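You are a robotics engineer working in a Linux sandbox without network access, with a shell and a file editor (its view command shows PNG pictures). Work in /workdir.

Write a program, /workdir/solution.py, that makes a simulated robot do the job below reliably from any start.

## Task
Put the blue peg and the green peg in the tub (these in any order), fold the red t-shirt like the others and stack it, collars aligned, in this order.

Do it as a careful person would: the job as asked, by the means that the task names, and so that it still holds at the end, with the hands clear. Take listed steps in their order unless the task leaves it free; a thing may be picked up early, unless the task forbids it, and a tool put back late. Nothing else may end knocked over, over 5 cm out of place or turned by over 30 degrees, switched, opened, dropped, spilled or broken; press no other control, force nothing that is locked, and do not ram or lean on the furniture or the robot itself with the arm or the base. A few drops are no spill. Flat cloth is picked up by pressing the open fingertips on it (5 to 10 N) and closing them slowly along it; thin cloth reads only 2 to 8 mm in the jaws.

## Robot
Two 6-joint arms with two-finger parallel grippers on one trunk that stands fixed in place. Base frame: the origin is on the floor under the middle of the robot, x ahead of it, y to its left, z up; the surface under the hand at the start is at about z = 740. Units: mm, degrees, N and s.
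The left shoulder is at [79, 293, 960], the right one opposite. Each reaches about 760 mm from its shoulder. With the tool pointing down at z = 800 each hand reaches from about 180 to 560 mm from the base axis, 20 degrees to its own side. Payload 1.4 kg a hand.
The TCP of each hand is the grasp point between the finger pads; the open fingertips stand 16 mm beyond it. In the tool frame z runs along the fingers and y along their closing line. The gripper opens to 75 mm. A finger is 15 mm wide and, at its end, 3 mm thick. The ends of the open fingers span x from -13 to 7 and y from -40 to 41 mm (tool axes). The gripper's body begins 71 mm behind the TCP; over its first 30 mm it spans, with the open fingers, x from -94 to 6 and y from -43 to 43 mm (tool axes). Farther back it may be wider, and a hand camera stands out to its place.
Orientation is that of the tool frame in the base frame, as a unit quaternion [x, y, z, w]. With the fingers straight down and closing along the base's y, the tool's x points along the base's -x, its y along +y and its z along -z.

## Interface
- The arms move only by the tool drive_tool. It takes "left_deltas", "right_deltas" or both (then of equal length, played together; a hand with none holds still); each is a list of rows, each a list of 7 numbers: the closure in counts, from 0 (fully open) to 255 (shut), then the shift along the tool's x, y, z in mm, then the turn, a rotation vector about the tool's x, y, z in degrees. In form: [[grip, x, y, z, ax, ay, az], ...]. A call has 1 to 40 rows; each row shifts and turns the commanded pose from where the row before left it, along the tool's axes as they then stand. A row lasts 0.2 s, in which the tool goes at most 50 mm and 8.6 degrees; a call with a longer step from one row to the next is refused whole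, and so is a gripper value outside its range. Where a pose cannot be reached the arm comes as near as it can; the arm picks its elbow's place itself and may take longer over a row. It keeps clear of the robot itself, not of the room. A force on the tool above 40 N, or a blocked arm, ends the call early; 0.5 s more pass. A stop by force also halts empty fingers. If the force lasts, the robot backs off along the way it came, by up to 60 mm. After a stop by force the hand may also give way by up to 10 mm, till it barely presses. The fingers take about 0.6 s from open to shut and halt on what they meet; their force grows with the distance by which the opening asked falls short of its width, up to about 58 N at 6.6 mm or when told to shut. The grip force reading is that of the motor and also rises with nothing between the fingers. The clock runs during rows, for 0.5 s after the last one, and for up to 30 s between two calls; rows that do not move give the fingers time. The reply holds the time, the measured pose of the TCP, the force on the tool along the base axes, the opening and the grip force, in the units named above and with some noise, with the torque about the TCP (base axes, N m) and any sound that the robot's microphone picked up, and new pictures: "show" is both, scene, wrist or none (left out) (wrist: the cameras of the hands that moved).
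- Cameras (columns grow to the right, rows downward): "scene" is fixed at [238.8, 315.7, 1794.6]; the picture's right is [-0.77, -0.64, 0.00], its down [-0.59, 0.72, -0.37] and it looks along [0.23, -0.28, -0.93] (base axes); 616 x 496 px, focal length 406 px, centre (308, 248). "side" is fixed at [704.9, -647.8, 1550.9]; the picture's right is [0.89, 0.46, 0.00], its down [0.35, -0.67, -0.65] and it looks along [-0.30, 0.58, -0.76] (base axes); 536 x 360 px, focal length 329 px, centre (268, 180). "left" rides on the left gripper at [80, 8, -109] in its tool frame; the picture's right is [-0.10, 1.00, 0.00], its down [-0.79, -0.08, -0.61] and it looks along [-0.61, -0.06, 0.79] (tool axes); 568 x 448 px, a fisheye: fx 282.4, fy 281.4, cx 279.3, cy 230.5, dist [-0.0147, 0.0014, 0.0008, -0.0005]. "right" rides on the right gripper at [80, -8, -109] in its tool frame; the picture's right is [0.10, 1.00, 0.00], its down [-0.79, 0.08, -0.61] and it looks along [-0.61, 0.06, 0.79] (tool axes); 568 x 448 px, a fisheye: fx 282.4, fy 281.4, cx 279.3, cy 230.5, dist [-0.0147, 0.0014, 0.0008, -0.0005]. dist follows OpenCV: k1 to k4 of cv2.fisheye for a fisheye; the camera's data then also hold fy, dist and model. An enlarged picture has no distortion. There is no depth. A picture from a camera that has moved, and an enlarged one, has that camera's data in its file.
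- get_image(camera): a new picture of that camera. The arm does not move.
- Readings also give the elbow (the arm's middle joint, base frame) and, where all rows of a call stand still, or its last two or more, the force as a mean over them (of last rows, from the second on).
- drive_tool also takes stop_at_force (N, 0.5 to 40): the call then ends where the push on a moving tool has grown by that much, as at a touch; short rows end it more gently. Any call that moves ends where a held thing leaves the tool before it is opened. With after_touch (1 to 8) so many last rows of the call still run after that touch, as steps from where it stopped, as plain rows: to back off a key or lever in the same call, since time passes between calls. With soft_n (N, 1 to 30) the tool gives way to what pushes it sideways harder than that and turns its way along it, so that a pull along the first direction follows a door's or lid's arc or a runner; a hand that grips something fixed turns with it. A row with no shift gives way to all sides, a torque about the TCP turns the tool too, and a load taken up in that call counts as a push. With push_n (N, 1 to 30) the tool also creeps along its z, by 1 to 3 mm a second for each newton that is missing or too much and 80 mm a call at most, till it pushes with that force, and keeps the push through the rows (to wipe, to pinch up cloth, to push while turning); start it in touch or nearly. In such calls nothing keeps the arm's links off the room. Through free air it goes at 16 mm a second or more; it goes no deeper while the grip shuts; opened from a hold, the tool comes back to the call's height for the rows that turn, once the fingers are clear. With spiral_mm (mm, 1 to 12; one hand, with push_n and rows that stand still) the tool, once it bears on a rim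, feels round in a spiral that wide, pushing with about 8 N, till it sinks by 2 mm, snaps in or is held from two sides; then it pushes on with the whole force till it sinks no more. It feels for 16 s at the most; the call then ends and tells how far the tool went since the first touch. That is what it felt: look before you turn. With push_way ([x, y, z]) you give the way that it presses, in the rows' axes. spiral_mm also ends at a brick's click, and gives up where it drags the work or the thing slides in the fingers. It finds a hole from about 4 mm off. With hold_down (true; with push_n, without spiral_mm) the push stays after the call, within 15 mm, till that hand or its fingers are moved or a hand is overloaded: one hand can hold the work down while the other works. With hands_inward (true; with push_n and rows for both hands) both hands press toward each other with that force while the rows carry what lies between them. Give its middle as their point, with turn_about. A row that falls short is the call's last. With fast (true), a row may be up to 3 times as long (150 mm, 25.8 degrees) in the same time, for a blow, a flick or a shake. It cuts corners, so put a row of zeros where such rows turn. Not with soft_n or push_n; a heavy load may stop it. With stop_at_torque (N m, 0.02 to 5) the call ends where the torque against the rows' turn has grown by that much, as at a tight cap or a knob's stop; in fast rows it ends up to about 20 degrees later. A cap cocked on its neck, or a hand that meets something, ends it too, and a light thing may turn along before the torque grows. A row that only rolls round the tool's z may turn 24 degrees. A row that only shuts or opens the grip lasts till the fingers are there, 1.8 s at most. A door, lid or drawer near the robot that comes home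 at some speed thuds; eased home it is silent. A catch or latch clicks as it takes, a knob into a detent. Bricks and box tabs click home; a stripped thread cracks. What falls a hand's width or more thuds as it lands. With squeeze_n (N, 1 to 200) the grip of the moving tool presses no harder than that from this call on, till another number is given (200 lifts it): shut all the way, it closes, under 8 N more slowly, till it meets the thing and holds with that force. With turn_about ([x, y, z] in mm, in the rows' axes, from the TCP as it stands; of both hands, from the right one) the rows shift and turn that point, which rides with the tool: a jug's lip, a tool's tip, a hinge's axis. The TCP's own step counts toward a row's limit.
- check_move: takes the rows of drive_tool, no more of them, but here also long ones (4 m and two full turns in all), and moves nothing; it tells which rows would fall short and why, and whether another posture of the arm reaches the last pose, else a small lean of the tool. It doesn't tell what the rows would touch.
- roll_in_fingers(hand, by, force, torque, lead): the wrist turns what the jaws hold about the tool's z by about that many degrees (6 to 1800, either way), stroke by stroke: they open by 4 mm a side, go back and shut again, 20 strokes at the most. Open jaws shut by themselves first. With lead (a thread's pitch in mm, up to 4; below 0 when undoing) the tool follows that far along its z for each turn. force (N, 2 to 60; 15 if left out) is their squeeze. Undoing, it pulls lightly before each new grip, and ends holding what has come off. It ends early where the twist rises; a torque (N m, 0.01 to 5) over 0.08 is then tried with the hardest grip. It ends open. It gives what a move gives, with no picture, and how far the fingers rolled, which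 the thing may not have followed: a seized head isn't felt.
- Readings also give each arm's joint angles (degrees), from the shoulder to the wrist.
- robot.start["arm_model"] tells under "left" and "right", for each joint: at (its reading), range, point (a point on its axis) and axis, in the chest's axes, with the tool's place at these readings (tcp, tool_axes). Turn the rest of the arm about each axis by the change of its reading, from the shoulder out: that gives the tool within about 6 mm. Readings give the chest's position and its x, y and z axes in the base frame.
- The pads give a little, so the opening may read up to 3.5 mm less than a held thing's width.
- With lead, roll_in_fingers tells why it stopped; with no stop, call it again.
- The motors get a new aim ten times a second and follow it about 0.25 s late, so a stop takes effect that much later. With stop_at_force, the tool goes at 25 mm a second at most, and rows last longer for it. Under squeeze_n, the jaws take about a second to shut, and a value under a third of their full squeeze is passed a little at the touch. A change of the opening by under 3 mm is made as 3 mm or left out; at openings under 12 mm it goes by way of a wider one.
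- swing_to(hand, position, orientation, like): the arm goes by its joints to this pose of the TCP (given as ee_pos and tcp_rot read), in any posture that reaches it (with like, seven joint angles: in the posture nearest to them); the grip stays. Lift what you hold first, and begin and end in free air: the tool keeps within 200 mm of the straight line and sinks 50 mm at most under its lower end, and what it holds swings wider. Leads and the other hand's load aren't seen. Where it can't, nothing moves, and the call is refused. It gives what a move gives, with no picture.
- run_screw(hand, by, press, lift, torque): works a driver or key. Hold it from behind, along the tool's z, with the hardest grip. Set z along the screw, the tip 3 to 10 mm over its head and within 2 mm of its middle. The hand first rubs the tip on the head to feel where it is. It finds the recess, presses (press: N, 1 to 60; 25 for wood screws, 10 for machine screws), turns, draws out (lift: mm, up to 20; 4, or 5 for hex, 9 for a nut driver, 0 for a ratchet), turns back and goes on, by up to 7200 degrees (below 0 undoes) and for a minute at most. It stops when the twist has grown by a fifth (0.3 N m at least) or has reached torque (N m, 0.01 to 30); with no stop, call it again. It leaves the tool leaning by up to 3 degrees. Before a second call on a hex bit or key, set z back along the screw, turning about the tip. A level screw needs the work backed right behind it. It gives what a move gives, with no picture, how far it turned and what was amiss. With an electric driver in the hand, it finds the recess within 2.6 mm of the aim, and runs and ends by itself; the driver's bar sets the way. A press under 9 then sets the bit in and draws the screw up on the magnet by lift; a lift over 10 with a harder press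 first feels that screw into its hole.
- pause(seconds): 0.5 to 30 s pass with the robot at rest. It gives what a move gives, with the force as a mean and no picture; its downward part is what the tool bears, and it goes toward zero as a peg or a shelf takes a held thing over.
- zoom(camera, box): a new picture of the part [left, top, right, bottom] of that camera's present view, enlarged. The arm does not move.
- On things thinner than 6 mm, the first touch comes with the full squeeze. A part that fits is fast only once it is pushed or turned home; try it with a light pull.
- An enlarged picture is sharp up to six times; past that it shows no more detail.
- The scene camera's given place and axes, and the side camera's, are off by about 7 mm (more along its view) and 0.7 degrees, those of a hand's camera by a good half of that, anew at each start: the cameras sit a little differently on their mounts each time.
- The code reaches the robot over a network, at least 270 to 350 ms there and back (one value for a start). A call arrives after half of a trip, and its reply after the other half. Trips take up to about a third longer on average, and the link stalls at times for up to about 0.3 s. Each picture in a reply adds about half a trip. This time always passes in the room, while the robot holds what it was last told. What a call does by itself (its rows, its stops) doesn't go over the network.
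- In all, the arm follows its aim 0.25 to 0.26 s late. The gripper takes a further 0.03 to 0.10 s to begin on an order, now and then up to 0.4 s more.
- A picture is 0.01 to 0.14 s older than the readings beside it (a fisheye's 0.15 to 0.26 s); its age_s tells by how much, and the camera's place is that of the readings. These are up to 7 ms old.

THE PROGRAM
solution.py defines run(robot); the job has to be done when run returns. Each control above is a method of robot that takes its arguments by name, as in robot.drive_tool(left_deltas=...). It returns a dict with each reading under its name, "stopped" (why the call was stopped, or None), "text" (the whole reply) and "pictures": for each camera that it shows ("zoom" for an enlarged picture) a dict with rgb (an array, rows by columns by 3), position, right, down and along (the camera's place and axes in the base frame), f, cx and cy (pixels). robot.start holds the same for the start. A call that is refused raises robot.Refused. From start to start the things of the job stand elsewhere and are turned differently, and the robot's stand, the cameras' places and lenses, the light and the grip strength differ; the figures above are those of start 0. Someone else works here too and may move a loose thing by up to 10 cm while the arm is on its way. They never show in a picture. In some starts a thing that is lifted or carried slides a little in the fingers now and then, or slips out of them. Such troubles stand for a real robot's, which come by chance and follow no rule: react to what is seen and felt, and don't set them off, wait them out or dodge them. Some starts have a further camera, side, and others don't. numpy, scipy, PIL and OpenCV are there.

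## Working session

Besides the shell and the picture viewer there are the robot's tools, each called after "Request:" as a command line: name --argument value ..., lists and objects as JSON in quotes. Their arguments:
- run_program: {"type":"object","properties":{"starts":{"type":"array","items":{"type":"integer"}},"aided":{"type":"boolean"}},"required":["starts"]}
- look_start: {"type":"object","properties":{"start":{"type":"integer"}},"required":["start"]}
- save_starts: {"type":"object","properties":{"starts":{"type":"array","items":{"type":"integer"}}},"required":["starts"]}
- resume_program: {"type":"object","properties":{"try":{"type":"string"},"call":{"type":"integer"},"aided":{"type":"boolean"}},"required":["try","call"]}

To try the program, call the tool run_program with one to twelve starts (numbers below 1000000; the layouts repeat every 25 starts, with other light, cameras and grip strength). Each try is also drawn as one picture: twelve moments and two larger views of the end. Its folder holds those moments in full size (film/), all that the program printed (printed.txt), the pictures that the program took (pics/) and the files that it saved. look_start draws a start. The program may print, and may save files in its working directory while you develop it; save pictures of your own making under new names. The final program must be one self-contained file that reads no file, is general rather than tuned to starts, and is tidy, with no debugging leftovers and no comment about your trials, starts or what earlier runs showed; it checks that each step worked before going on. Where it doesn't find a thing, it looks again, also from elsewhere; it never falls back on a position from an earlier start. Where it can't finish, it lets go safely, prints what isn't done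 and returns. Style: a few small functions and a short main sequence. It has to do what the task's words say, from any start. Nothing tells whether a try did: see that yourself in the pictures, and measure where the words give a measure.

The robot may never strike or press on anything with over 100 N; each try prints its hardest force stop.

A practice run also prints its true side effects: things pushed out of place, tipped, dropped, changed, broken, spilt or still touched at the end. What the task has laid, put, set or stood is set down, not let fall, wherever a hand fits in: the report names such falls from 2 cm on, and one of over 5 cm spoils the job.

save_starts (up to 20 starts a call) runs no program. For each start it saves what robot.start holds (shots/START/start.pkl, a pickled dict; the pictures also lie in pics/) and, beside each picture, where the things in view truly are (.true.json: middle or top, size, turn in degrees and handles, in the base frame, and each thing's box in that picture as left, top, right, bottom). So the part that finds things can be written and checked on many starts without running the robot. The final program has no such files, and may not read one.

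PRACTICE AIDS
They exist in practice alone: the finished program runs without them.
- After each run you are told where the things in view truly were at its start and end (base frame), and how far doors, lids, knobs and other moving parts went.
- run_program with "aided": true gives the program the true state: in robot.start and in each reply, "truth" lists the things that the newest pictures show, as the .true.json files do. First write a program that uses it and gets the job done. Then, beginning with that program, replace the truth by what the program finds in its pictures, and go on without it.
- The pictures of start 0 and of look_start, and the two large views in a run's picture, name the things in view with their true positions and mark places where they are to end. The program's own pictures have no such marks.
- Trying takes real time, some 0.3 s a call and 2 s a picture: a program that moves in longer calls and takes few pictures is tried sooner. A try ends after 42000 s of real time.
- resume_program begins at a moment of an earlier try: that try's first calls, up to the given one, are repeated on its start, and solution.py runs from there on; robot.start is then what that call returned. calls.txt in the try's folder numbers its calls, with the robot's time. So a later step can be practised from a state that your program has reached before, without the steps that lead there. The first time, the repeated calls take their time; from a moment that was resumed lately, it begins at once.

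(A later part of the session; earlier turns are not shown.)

```bash
cd /workdir/fin; cat c_fold.py
```

```text
# ---------------------------------------------------------------- folding

COLLAR_X, SHOULDER_GRIP_LEAST_X = 207.0, 237.0  # in reach, and clear of the robot's own base
BITE, SHOULDER_BITE = 42.0, 38.0  # how much cloth a pinch gathers
HEM_GRIP = 54.0  # from the hem
HEM_DRAG = 8.0  # how far stroking it flat drags a turned hem along
SHOULDER_SPREAD = 7.0  # how far each shoulder's fold rolls outward while the packet is carried
SHOULDER_GRIP_MOST_V, SHOULDER_PITCH = 85.0, 24
HOIST, COLLAR_OVERSHOOT, COLLAR_VEER = 275.0, 37.0, 18.0


class Shirt:
    """The red t-shirt: its measures when flat, and its frame and outline as last seen."""

    def __init__(self, rig):
        self.outline = find_red(rig, MIDDLE, 400, CLOTH)
        self.frame, self.tolerance = shirt_frame(self.outline), 25
        u, v = self.half_outline(1).T
        v = np.abs(v)
        self.length = np.median(u[(u > 0.9 * u.max()) & (v < 120)])
        self.half = np.median(v[(u > 0.6 * self.length) & (u < 0.9 * self.length)])
        sleeve = np.c_[u, v][v > self.half + 15]
        self.cuff = sleeve[sleeve[:, 1].argmax()], sleeve[(sleeve @ [1, 0.3]).argmax()]

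    def half_outline(self, side):
        """The outline in the shirt's frame, with v counted toward this side."""
        return self.frame.local(self.outline) * [1, side]

    def look(self, rig, marks):
        """See the shirt anew, knowing it by those parts of its outline that have kept their shape."""
        self.outline = find_red(rig, self.frame.world(self.length / 2, 0), 340, CLOTH + 2)
        self.frame = follow(self.frame, marks, self.outline)

    def check_unmoved(self, picture):
        """Raise if a hand's camera sees the shirt elsewhere. A doubt that comes again must be a greater one."""
        seen = on_plane(picture, edge_pixels(picture), CLOTH + 2)
        seen = seen[np.linalg.norm(seen - picture["position"][:2], axis=1) < 280]
        if len(seen) > 100 and np.median(cKDTree(self.outline).query(seen)[0]) > self.tolerance:
            self.tolerance += 12
            raise Trouble("the red t-shirt is not where it was seen")


def jaws_at(inner, outward, frame, gap, floor, **more):
    """A key with one fingertip on the floor at inner, and the other one outward of it."""
    return dict(tip=at(inner + outward * gap / 2, floor + 7 * abs(frame[2, 0])), frame=frame, gap=gap, **more)


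def slide_key(arm, shirt, pull):
    """The open fingertips on the flat shirt, as near its leading end as the hand reaches."""
    for inset in (0, 25, 50):
        place = shirt.frame.world(80 + inset if pull < 0 else shirt.length - 50 - inset, 115 * arm.side)
        way = [at(place, TABLE + 60), at(place + [pull, 0], TABLE + 4), at(place + [pull, 0], TABLE + 30)]
        with suppress(Trouble):
            return jaws_at(place, np.zeros(2), arm.least_lean(way, 0), 50.0, CLOTH)
    raise Trouble(f"the {arm.name} hand cannot reach the red t-shirt")


def slide(rig, shirt, pull):
    """Draw the flat shirt so far along x under the fingertips."""
    stage = {arm: slide_key(arm, shirt, pull) for arm in rig.arms}
    for arm, key in stage.items():
        rig.approach(arm, key["tip"][:2])
    rig.together(raised(stage, 55))
    errors = rig.touch_down(stage)
    rig.together({arm: dict(tip=stage[arm]["tip"] + [pull, 0, errors[arm]], press=3.0, step=7) for arm in stage},
                 dict.fromkeys(stage, {}),
                 {arm: dict(tip=stage[arm]["tip"] + [pull, 0, 30], press=0.0, step=15) for arm in stage})
    rig.retreat(*stage)


def slide_into_reach(rig):
    """Bring the flat shirt to where both its ends can be worked on."""
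    for _ in range(2):
        shirt = Shirt(rig)
        off_centre = np.clip(abs(shirt.frame.world(shirt.length, 0)[1]) - 55, 0, 45)
        pull = COLLAR_X + abs(shirt.frame.yaw) - off_centre / 3 - shirt.frame.origin[0]
        if off_centre / 6 - 12 < pull < 4:
            return shirt
        with attempt(rig):
            slide(rig, shirt, pull + (6 if pull > 0 else -12))
    return Shirt(rig)


def pinch_edges(rig, shirt, edges, depth=BITE, spare=20):
    """Gather edges (arm: place, outward direction, tool axes) against the inner fingers. Gives the depth."""
    def stage(gap, **more):
        return {arm: jaws_at(edge - bite * outward, outward, frame, gap, floors[arm], **more)
                for arm, (edge, outward, frame) in edges.items()}

    for arm, (edge, _, _) in edges.items():
        rig.approach(arm, edge)
    for deeper, thickness in ((0, 1.75), (6, 1.4), (12, 1.0)):
        bite, gap, floors = depth + deeper, depth + deeper + spare, dict.fromkeys(edges, TABLE + 2)
        pictures = rig.together(raised(stage(gap), 55), dict.fromkeys(edges, SETTLE), show="wrist")["pictures"]
        for arm in edges:
            shirt.check_unmoved(mounted(pictures[arm.name], arm, arm.reading, arm.q))
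        floors = {arm: TABLE + 2 + error for arm, error in rig.touch_down(stage(gap)).items()}
        rig.together(*[stage(gap * share, press=2.0) for share in np.linspace(7 / 8, 0, 8)],
                     stage(SHUT, rows=2), stage(SHUT, press=0.0))
        if all(arm.width > thickness for arm in edges):
            return bite
        rig.together(dict.fromkeys(edges, dict(gap=30.0, rows=2)),
                     {arm: dict(tip=arm.goal["tip"] + 30 * UP) for arm in edges})
    raise Trouble("the cloth would not be pinched")


def release_cloth(rig, strokes):
    """Open the jaws, stroke along the cloth by so much, and withdraw."""
    def beyond(back, up, **more):
        ends = {arm: arm.goal["tip"] + stroke for arm, stroke in strokes.items()}
        return {arm: dict(tip=end + at(back * unit(arm.base - end[:2]), up), **more) for arm, end in ends.items()}

    rig.together(dict.fromkeys(strokes, dict(gap=26.0, rows=2)), dict.fromkeys(strokes, dict(rows=2)),
                 beyond(0, 0, step=12), beyond(10, 25, step=15), beyond(30, 55))
    rig.retreat(*strokes)


def turn_over(rig, arm, end, frame, rise, stroke):
    """Carry a pinched edge along an arc, let it go and stroke it flat."""
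    keys = []
    for angle in np.pi * np.linspace(0.1, 1, 10):
        key = blend(arm.goal, dict(arm.goal, tip=end, frame=frame), (1 - np.cos(angle)) / 2)
        keys.append(dict(key, tip=key["tip"] + UP * rise * np.sin(angle)))
    rig.move(arm, *keys, step=25)
    release_cloth(rig, {arm: stroke})


def fold_hem(rig, shirt, side, crease):
    """Turn the lower part of one side in."""
    outline = shirt.half_outline(side)
    outline = outline[outline[:, 0] > 0.55 * shirt.length]
    corner = outline[(outline @ [0.6, 1.0]).argmax()]

    def edge_point(distance):
        ring = outline[np.abs(np.linalg.norm(outline - corner, axis=1) - distance) < 4]
        return ring[(ring @ [-1, 0.3]).argmax()]

    yaw = shirt.frame.yaw + side * np.clip(0.6 * bearing(edge_point(15) - edge_point(65)), -5, 20)
    edge, outward = shirt.frame.world(*edge_point(HEM_GRIP) * [1, side]), along(yaw + 90 * side)
    across = 2 * crease - shirt.half + BITE + HEM_DRAG
    end = at(shirt.frame.world(shirt.length - HEM_GRIP, across * side), CLOTH + 12)
    stroke = at(45 * along(shirt.frame.yaw - 90 * side), 8)
    arm = rig.nearer_arm(edge, (end + stroke)[:2])
    first = arm.least_lean([at(edge - BITE * outward, CLOTH), at(edge, CLOTH + 50)], yaw)
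    last = arm.least_lean([end + stroke, end + 40 * UP], shirt.frame.yaw - 10 * side,
                          least=int(np.degrees(np.arccos(-first[2, 2]))))
    pinch_edges(rig, shirt, {arm: (edge, outward, first)})
    turn_over(rig, arm, end, last, 55, stroke)


def fold_sleeve(rig, shirt, side, crease):
    """Lay a sleeve over onto the back, which turns the upper part of that side in."""
    arm, outline = rig.left if side > 0 else rig.right, shirt.half_outline(side)
    upper, lower = shirt.cuff
    grip, turn = upper + 0.3 * (lower - upper), bearing(lower - upper)
    edge = shirt.frame.world(*(grip + outline[outline[:, 1].argmax()] - upper) * [1, side])
    before, after = shirt.frame.yaw + side * turn, shirt.frame.yaw - side * turn
    bite = pinch_edges(rig, shirt, {arm: (edge, along(before + 90 * side), attitude(before))})
    u, v = grip - bite * along(turn + 90)
    onto_other_sleeve = shirt.half_outline(-side)[:, 1].max() < shirt.half
    higher, short = (12, 3) if onto_other_sleeve else (0, 13)
    end = at(shirt.frame.world(u - higher, (2 * crease - v + short) * side), CLOTH + 14)
    stroke = at(55 * along(after - 90 * side), 4)
    last = arm.least_lean([end + 70 * UP, end + stroke], after, bearing(end[:2] - arm.base))
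    turn_over(rig, arm, end, last, 0.85 * (v - crease), stroke)


def fold_side(rig, shirt, side, crease):
    """Fold one side in along the line v = crease, till nothing is seen to stand out."""
    marks = shirt.frame.local(shirt.outline)[shirt.half_outline(side)[:, 1] < 55][::2]
    for _ in range(6):
        u, v = shirt.half_outline(side).T
        with attempt(rig):
            if v[u > 0.8 * shirt.length].max() > crease + 34:
                fold_hem(rig, shirt, side, crease)
            elif v.max() > crease + 74:
                fold_sleeve(rig, shirt, side, crease - SHOULDER_SPREAD)
            else:
                return
        shirt.look(rig, marks)
    raise Trouble("a side of the red t-shirt is not folded in")


def shoulder_axes(arm, frame, pitch, roll=0.0, toe=0.0):
    return attitude(frame.yaw - (90 + toe) * arm.side, pitch, roll * arm.side)


def shoulder_hold(frame, grips, u, height, pitch=SHOULDER_PITCH, roll=0.0):
    """A stage that holds the shoulders taut, so far along the frame and so high over the table."""
    stage = {}
    for arm, grip in grips.items():
        tip = at(frame.world(*(grip + [u, 8 * arm.side])), TABLE + height)
        choices = [shoulder_axes(arm, frame, pitch + more, roll) for more in range(0, 22, 3)]
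        axes = min(choices, key=lambda axes: (not arm.reaches(tip, axes, elbow=24), round(arm.inverse(tip, axes)[1])))
        stage[arm] = dict(tip=tip, frame=axes, step=25)
    return stage


def shoulder_point(shirt, side, margin):
    """Where to pinch a shoulder seam, so far inside the strip's edge, in the shirt's frame."""
    u, v = shirt.half_outline(side).T
    widest = v[(u > 35) & (u < 60)].max()
    across = np.clip(widest - margin, min(70, widest - 9), SHOULDER_GRIP_MOST_V)
    return np.array([u[np.abs(v - across) < 4].min(), across * side])


def grip_shoulders(rig, shirt):
    """Pinch both shoulders. Gives a frame between the grips, their places in it, and the length beyond them."""
    for margin, toe in ((14, 10), (12, 5), (9, 0)):
        points = {arm: shoulder_point(shirt, arm.side, margin) for arm in rig.arms}
        middle = np.mean(list(points.values()), axis=0)
        frame, grips = shirt.frame.moved(*middle), {arm: point - middle for arm, point in points.items()}
        room = min(frame.world(*grip)[0] for grip in grips.values()) - SHOULDER_GRIP_LEAST_X
        edges = {arm: (frame.world(*grip), -along(frame.yaw - toe * arm.side),
                       shoulder_axes(arm, frame, SHOULDER_PITCH, toe=toe)) for arm, grip in grips.items()}
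        with attempt(rig):
            for arm in grips:
                rig.approach(arm, shirt.frame.world(100, 230 * arm.side))
            rig.together(shoulder_hold(frame, grips, 45, 100))
            bite = pinch_edges(rig, shirt, edges, SHOULDER_BITE, np.clip(2 * room + SHOULDER_BITE, -6, 14))
            rig.together(shoulder_hold(frame, grips, bite, 60))
            if all(arm.width > 0.8 for arm in grips):
                return frame.moved(bite, 0), grips, shirt.length - middle[0] - bite
            rig.together(shoulder_hold(frame, grips, bite / 2, 20))
            raise Trouble("a shoulder slipped out of the jaws")
        shirt.look(rig, shirt.frame.local(shirt.outline)[::2])
    raise Trouble("the shoulders of the red t-shirt would not be pinched")


def find_hem(rig, frame, expected):
    """The middle of the strip's hem in this frame, as far as the hands leave it in view."""
    picture = rig.look(frame.world(*expected), 200)
    u, v = (frame.local(on_plane(picture, red_contour(picture), CLOTH)) - expected).T
    end = np.max(u[np.abs(v) < 50], initial=-99)
    if abs(end) > 30:
        return expected
    v = v[np.abs(u - end) < 25]
    return expected + [end, (v.min() + v.max()) / 2 if np.ptp(v) > 145 else 0.0]


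def fold_collar(rig, shirt, top_sleeve):
    """Hoist the strip by its shoulders and swing its upper half over the lower one. Gives the packet's frame.

    The sleeve that was folded last dangles on its own side; the swing veers off that side to lay its cuff well inside.
    """
    frame, grips, hanging = grip_shoulders(rig, shirt)
    rig.together(shoulder_hold(frame, grips, -10, HOIST, 30))
    u, v = frame.local(shirt.outline).T
    v, half = v[u > u.max() - 40], shirt.length / 2
    hem = find_hem(rig, frame, np.array([hanging - 0.66 * HOIST, (v.min() + v.max()) / 2]))
    crease = Frame(frame.world(hem[0] - half, 0), frame.yaw + bearing([half, hem[1]]))
    radius = hanging - half + COLLAR_OVERSHOOT
    rig.together(*[shoulder_hold(crease.moved(0, -top_sleeve * COLLAR_VEER * np.sin(2 * angle)), grips,
                                 radius * np.sin(angle), 30 + (radius - 22) * np.cos(angle),
                                 30 - 4 * angle, -6.37 * angle) for angle in np.linspace(0.2, np.pi / 2, 7)])
    release_cloth(rig, dict.fromkeys(grips, np.zeros(3)))
    return crease.moved(half / 2, 0)


class Packet:
    """The folded shirt on the table: the frame at the middle of its crease, and its measures."""

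    def __init__(self, rig, expected):
        place = centroid(find_red(rig, expected.origin, 400, CLOTH))
        outline = find_red(rig, place, 240, TABLE + 14)
        box, _ = squared(outline, expected.yaw)
        u, v = box.local(outline).T
        crease = np.percentile(u[(u < 0) & (np.abs(v) < 60)], 30)
        beside = np.abs(u - crease - 80) < 45
        left, right = np.median(v[beside & (v > 0)]), np.median(v[beside & (v < 0)])
        self.frame, self.length, self.width = box.moved(crease, (left + right) / 2), u.max() - crease, left - right
        self.middle = self.frame.moved(self.length / 2, 0)
        self.to_collar = min(u[np.abs(v - tip) < 23].max() for tip in (-47, 47)) - crease

    def check_size(self, size):
        if np.abs([self.length, self.width] - size).max() > 55:
            raise Trouble(f"the folded t-shirt measures {self.length:.0f} by {self.width:.0f} mm")


def brush_collar(rig, packet, height):
    """Stroke a collar end that has flopped back forward again."""
    start, end = (at(packet.frame.world(packet.length + u, 0), TABLE + height) for u in (-105, 45))
    arm = rig.nearer_arm(start[:2], end[:2])
    frame = arm.least_lean([start, end, end + 50 * UP], packet.frame.yaw)
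    rig.approach(arm, start[:2])
    rig.move(arm, dict(tip=start + 60 * UP, frame=frame, gap=OPEN), dict(tip=start, step=12),
             dict(tip=end, step=10), dict(tip=end + 50 * UP, step=15))
    rig.retreat(arm)


def fold_shirt(rig):
    """Fold the shirt to the size of those on the pile. Gives the frame at the packet's middle."""
    size = Pile(rig).size
    if area(find_red(rig, MIDDLE, 400, CLOTH)) < 3 * size.prod():
        raise Trouble("the red t-shirt does not lie spread out")
    shirt = slide_into_reach(rig)
    first = -1 if shirt.frame.world(shirt.length, 0)[1] > 0 else 1
    for side in (first, -first):
        fold_side(rig, shirt, side, size[1] / 2)
    packet = Packet(rig, fold_collar(rig, shirt, -first))
    for height, too_short in ((30, 7), (26, 12)):
        if packet.to_collar < size[0] - too_short:
            with attempt(rig):
                brush_collar(rig, packet, height)
            packet = Packet(rig, packet.middle)
    packet.check_size(size)
    return packet.middle
```

```bash
cd /workdir/fin; cat d_stack.py
```

```text
# ---------------------------------------------------------------- stacking

PILE_TOP = TABLE + 42
CAMERA_LEAST_X, CAMERA_LEAST_Z, PAT_LEAST_X, CREASE_LEAST_X = 190.0, 895.0, 240.0, 166.0  # clear of the robot's base
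HOLD_U, HOLD_DEPTH = 75, 37.0  # from the packet's crease, and from its sides
SCOOP_TILT, SCOOP_GAP, LANDING_TILT, LANDING_REAR, NEAR_SPLAY = 66, 50.0, 74, 25, -25
HANG, SWEEP, SKIM = 230.0, 180.0, 35.0


def yellow_outline(picture, centre=np.array([330.0, 0.0]), radius=650):
    """The outline of the shirt on top of the pile, or None."""
    rgb, places = top_view(picture, centre, radius, PILE_TOP - 8, 2.0)
    glare = np.maximum(0, rgb[..., 0] / 500 - 0.4)
    strength = (yellowness(rgb) + glare) * (rgb.max(2) > 45) * (np.abs(places[..., 0] - 350) < 230)
    level = (cv2.blur(strength, (45, 45)).max() + np.median(strength[strength > 0])) / 2
    pixels = largest_contour(cv2.morphologyEx((strength > level).astype(np.uint8), cv2.MORPH_OPEN, np.ones((3, 3))))
    outline = places[pixels[:, 1], pixels[:, 0]]
    return outline if area(outline) > 10000 else None


def view_from_above(rig, place):
    arm, tip = rig.nearer_arm(place), at(place, 990)
    rig.approach(arm, place)
    frame = arm.least_lean([tip], 90 * arm.side, bearing(place - arm.base))
    picture = rig.peek(arm, dict(tip=tip, frame=frame, gap=OPEN))
    rig.park(arm)
    return picture


class Pile:
    """The top folded shirt: the frame at its middle, headed toward its collar, and its size."""

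    def __init__(self, rig):
        for _ in range(3):
            self.viewpoint = centroid(rig.find(yellow_outline, "the pile"))
            outline = yellow_outline(view_from_above(rig, self.viewpoint), self.viewpoint, 260)
            if outline is not None:
                break
        else:
            raise Trouble("the pile is not where it was seen")
        frame, self.size = max((squared(outline, yaw) for yaw in (0, 90)), key=lambda box: box[1][0])
        u, v = frame.local(outline).T
        if (np.abs(v) + u).max() > (np.abs(v) - u).max() + 4:  # the corners at the collar end are the blunter ones
            frame = Frame(frame.origin, wrap(frame.yaw + 180))
        self.frame = self.frame_in_hand_view = frame
        seen = yellow_outline(rig.look(frame.origin, 220), frame.origin, 200)
        if seen is not None:
            self.frame = Frame(follow(frame, frame.local(outline), seen).origin, frame.yaw)

    def red_on_top(self, rig):
        """The red t-shirt's outline in the pile's frame, seen from where the pile was measured."""
        outline = red_outline(view_from_above(rig, self.viewpoint), PILE_TOP + 14)
        if outline is None:
            raise Trouble("the red t-shirt is not seen on the pile")
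        return self.frame_in_hand_view.local(outline)


def within_reach(arm, *keys, room=0.0):
    """Whether the arm reaches these keys with its camera clear of the robot's base, with so much room to spare."""
    def clear(key):
        x, _, z = arm.camera_at(key["tip"], key["frame"])
        return x > CAMERA_LEAST_X + room or z > CAMERA_LEAST_Z + room

    return all(arm.reaches(key["tip"], key["frame"], elbow=24) and clear(key) for key in keys)


class Carry:
    """How both hands take the packet by its sides, from its crease frame on the table to the one on the pile.

    The hand far from the pile lets go at the frame release, and the near hand draws the packet on to goal.
    A hand's splay is its turn from square to the packet's side; rear lifts the hand's front edge.
    """

    def __init__(self, rig, packet, crease, room):
        self.near, self.far = rig.arms if crease.origin[1] > 0 else rig.arms[::-1]
        self.packet, self.half = packet.frame, packet.width / 2
        self.depth = dict.fromkeys(rig.arms, HOLD_DEPTH)
        self.first_splay, self.last_splay = dict.fromkeys(rig.arms, 0), dict.fromkeys(rig.arms, NEAR_SPLAY)
        self.plan_landing(crease)
        self.first_splay = {arm: self.plan_scoop(arm, room) for arm in rig.arms}

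    def hold(self, arm, frame, splay, floor, tilt, gap=SHUT, back=0.0, out=0.0, rear=0.0, **more):
        """A key with the fingers pointing in from the side, the lower one on the floor at the grip or back from it."""
        outward = frame.yaw + 90 * arm.side + splay * self.far.side
        angle, spread = np.radians(tilt), max(gap, 10) / 2
        place = frame.world(self.u, (self.half - self.depth[arm] + out) * arm.side)
        place += along(outward) * (back / np.cos(np.radians(splay)) - spread * np.cos(angle))
        axes = spin(at(along(outward), 0) * np.radians(rear * arm.side))
        axes = axes @ leaning(wrap(outward + 90, 180), outward + 180, tilt)
        return dict(tip=at(place, floor + (3 + spread) * np.sin(angle)), gap=gap, frame=axes, **more)

    def far_hold(self, frame, floor, share=1.0, stretch=0.0, **more):
        """The far hand's key, a share of the way from scooping to landing; stretched, it reaches farther."""
        splay = self.first_splay[self.far] * (1 - share) + self.last_splay[self.far] * share
        tilt = SCOOP_TILT * (1 - share) + LANDING_TILT * share
        return self.hold(self.far, frame, splay + 15 * stretch, floor, tilt + 10 * stretch, **more)

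    def near_hold(self, frame, floor, share=1.0, rear=0.0, landed=False, **more):
        """The near hand's key, as flat as its reach allows; once landed, with room to draw out."""
        def key(tilt, out):
            return self.hold(self.near, frame, splay, floor, tilt, out=out, rear=0.6 * rear * tilt / 50, **more)

        splay = self.first_splay[self.near] * (1 - share) + self.last_splay[self.near] * share
        outs = (-2, 53) if landed else (-4,)
        tilts = range(int(58 - 8 * share), 0, -3)
        return key(next((t for t in tilts if within_reach(self.near, *(key(t, out) for out in outs))), 0), outs[0])

    def stage(self, frame, floor, stretch=0.0, landed=False, **more):
        return {self.near: self.near_hold(frame, floor, landed=landed, **more),
                self.far: self.far_hold(frame, floor, stretch=stretch, **more)}

    def plan_landing(self, crease):
        """Choose the grips, the far hand's splay and the frames release and goal, as that hand's reach allows.

        What its reach falls short is made up by the near hand's draw and by a shallower grip.
        """
        def awkwardness(choice):
            return np.sum(((np.array(choice) - [HOLD_U, 0, 0, 0]) / [8, 6, 22, 30]) ** 2) + min(choice[2], 12) / 25

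        choices = product(range(HOLD_U, 110, 5), range(0, 30, 5), range(0, 120, 6), range(-40, 45, 5))
        for self.u, ahead, short, self.last_splay[self.far] in sorted(choices, key=awkwardness):
            shallower = np.clip(short - 10, 0, 8)
            self.depth[self.far], draw, self.goal = HOLD_DEPTH - shallower, short - shallower, crease.moved(ahead, 0)
            self.release = self.goal.moved(draw * (115 - self.u) / 70, draw * self.far.side)
            low = self.far_hold(self.release, PILE_TOP + 8)
            skimming = self.far_hold(self.release, PILE_TOP + SKIM, rear=LANDING_REAR)
            if within_reach(self.far, low, skimming, room=5) and self.plan_sweep(crease):
                return
        raise Trouble(f"the {self.far.name} hand cannot reach the pile")

    def plan_sweep(self, crease):
        """Seek a frame high over the pile's front from which the packet can be laid down nearly straight backward."""
        ahead, self.high = SWEEP - self.u - crease.local(self.release.origin)[0], PILE_TOP + HANG - self.u
        for aside, self.stretch in product((0, 10, 20), (0, 0.5, 1)):
            self.over = self.release.moved(ahead, aside * self.far.side)
            if within_reach(self.far, self.far_hold(self.over, self.high, stretch=self.stretch, rear=LANDING_REAR)):
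                return True
        return False

    def plan_scoop(self, arm, room):
        """The splay nearest to its last one at which a hand gets under the packet."""
        for splay in sorted(range(-25, 40, 5), key=lambda splay: abs(splay - self.last_splay[arm])):
            if within_reach(arm, *(self.hold(arm, self.packet, splay, TABLE + height, SCOOP_TILT, SCOOP_GAP, back)
                                   for height, back in ((0, 0), (0, 60), (90, 60))), room=room):
                return splay
        raise Trouble(f"the {arm.name} hand cannot get under the folded t-shirt")


def check_packet_held(rig):
    if min(arm.width for arm in rig.arms) < 2:
        raise Trouble("the folded t-shirt is not in both hands")


def scoop_up(rig, carry):
    """Slide the lower fingers under the packet's sides and shut the jaws."""
    def stage(height, back, gap=SCOOP_GAP, **more):
        return {arm: carry.hold(arm, carry.packet, splay, floors[arm] + height, SCOOP_TILT, gap, back, **more)
                for arm, splay in carry.first_splay.items()}

    floors, outside = dict.fromkeys(rig.arms, TABLE), HOLD_DEPTH + 24
    for arm, key in stage(0, outside + 120).items():
        rig.approach(arm, key["tip"][:2] + [50, 0])
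    rig.together(stage(90, outside))
    floors = {arm: TABLE + error for arm, error in rig.touch_down(stage(0, outside)).items()}
    rig.together(stage(10, outside, press=0.0), stage(1, outside - 4, step=4), stage(1, 0, step=7), stage(1, 0))
    rig.together(stage(1, 0, SHUT, rows=6), stage(1, 0, SHUT, rows=3), squeeze_n=25)
    check_packet_held(rig)


def carry_over(rig, carry):
    """Bring the packet over the pile and lay it down backward, which draws its hanging collar end out."""
    over, stretch, release, rear = carry.over, carry.stretch, carry.release, LANDING_REAR
    rig.together(carry.stage(carry.packet.moved(0, -2 * carry.far.side), carry.high - 45, share=0, step=12),
                 *[carry.stage(carry.packet.toward(over, share), carry.high, stretch * share ** 3,
                               share=share, rear=rear * share, step=25) for share in (0.25, 0.5, 0.75, 1)])
    check_packet_held(rig)
    rig.together(carry.stage(over.toward(release, 0.1), carry.high - 25, stretch, rear=rear, step=12),
                 carry.stage(over.toward(release, 0.75), PILE_TOP + SKIM + 5, stretch / 2, rear=rear, step=10),
                 carry.stage(release, PILE_TOP + SKIM, rear=rear, step=10),
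                 carry.stage(release, PILE_TOP + 22, landed=True, rear=rear / 3, step=6))


def lay_off(rig, carry, arm, frame):
    """Draw one side of the landed packet on to this frame, set it down, and slide the fingers out sideways."""
    def key(share, floor):
        return carry.stage(carry.release.toward(frame, share), floor, landed=True)[arm]

    lift = np.linalg.norm(frame.origin - carry.release.origin) / 2
    with suppress(Trouble):  # a hand that stops short this close over the pile lets go where it is
        rig.move(arm, key(0.2, PILE_TOP + 20 + lift), key(0.85, PILE_TOP + 20 + lift), key(1, PILE_TOP + 20), step=6)
        rig.move(arm, key(1, PILE_TOP + 8 + arm.shortfall()[2]), step=6)
    axes = arm.goal["frame"]
    opened = arm.goal["tip"] + 8 * axes[:, 1] * np.sign(axes[:, 1] @ [0, -arm.side, 1])
    steeper = spin([np.radians(25 if arm is carry.near else 0) * arm.side, 0, 0]) @ axes
    rig.move(arm, dict(tip=opened, gap=26.0, rows=3), dict(rows=2),
             dict(tip=opened + [3, 52 * arm.side, 10], step=10),
             dict(tip=opened + [3, 76 * arm.side, 20], frame=steeper, step=12), squeeze_n=200)


def place_on_pile(rig, packet, pile, room):
    """Take the packet in both hands, and lay it with its middle on that of the pile."""
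    crease = pile.frame.moved(6 - max(packet.length, pile.size[0] + 4) / 2, np.sign(pile.frame.origin[1]))
    carry = Carry(rig, packet, crease.moved(np.clip(CREASE_LEAST_X - crease.origin[0], 0, 7), 0), room)
    scoop_up(rig, carry)
    carry_over(rig, carry)
    lay_off(rig, carry, carry.far, carry.release)
    lay_off(rig, carry, carry.near, carry.goal)
    rig.retreat(*rig.arms)


def pat_flat(rig, pile):
    """Press the air out of the top shirt with the open fingertips."""
    arm = rig.nearer_arm(pile.origin)
    rig.approach(arm, pile.origin)
    for u, v in ((25, 42), (25, -42), (-30, -42), (-30, 42), (-85, 42), (-85, -42)):
        tip = at(np.maximum(pile.world(u, v), [PAT_LEAST_X, -np.inf]), PILE_TOP + 12)
        stage = {arm: dict(tip=tip, frame=arm.least_lean([tip, tip + 50 * UP], pile.yaw), gap=56.0, press=0.0)}
        rig.together(raised(stage, 50))
        rig.touch_down(stage)
        rig.together(raised(stage, 50), step=12)
    rig.retreat(arm)


def check_stacked(rig, pile):
    outline = pile.red_on_top(rig)
    overhang = np.r_[-outline.min(0), outline.max(0)] - np.tile(pile.size / 2, 2)
    print("overhang at the crease, right, collar and left edges (mm):", overhang.round())
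    if max(np.abs(overhang).max(), np.abs(overhang[:2] + overhang[2:]).max()) > 25:
        raise Trouble("the red t-shirt does not lie square on the pile")


def stack_shirt(rig, folded):
    """Move the folded shirt from its place on the table onto the pile."""
    for room in (20, 30, 40):
        pile, packet = Pile(rig), Packet(rig, folded)
        packet.check_size(pile.size)
        with attempt(rig):
            place_on_pile(rig, packet, pile, room)
        folded = Frame(centroid(find_red(rig, (folded.origin + pile.frame.origin) / 2, 450, CLOTH)), packet.frame.yaw)
        if np.linalg.norm(folded.origin - pile.frame.origin) < 100:
            with attempt(rig):
                pat_flat(rig, pile.frame)
            return check_stacked(rig, pile)
    raise Trouble("the red t-shirt is not on the pile")


# ---------------------------------------------------------------- the job

def run(robot):
    rig = Rig(robot)
    to_do = ["blue peg into the tub", "green peg into the tub", "fold the red t-shirt", "stack it neatly"]
    try:
        calibrate(rig)
        stow_peg(rig, "blue", TUB_FLOOR)
        print("done:", to_do.pop(0))
        stow_peg(rig, "green", TUB_FLOOR + 12)
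        print("done:", to_do.pop(0))
        folded = fold_shirt(rig)
        print("done:", to_do.pop(0))
        stack_shirt(rig, folded)
        print("done:", to_do.pop(0))
    except Exception as trouble:
        let_go_safely(rig, trouble)
        print("not done:", "; ".join(to_do))
```

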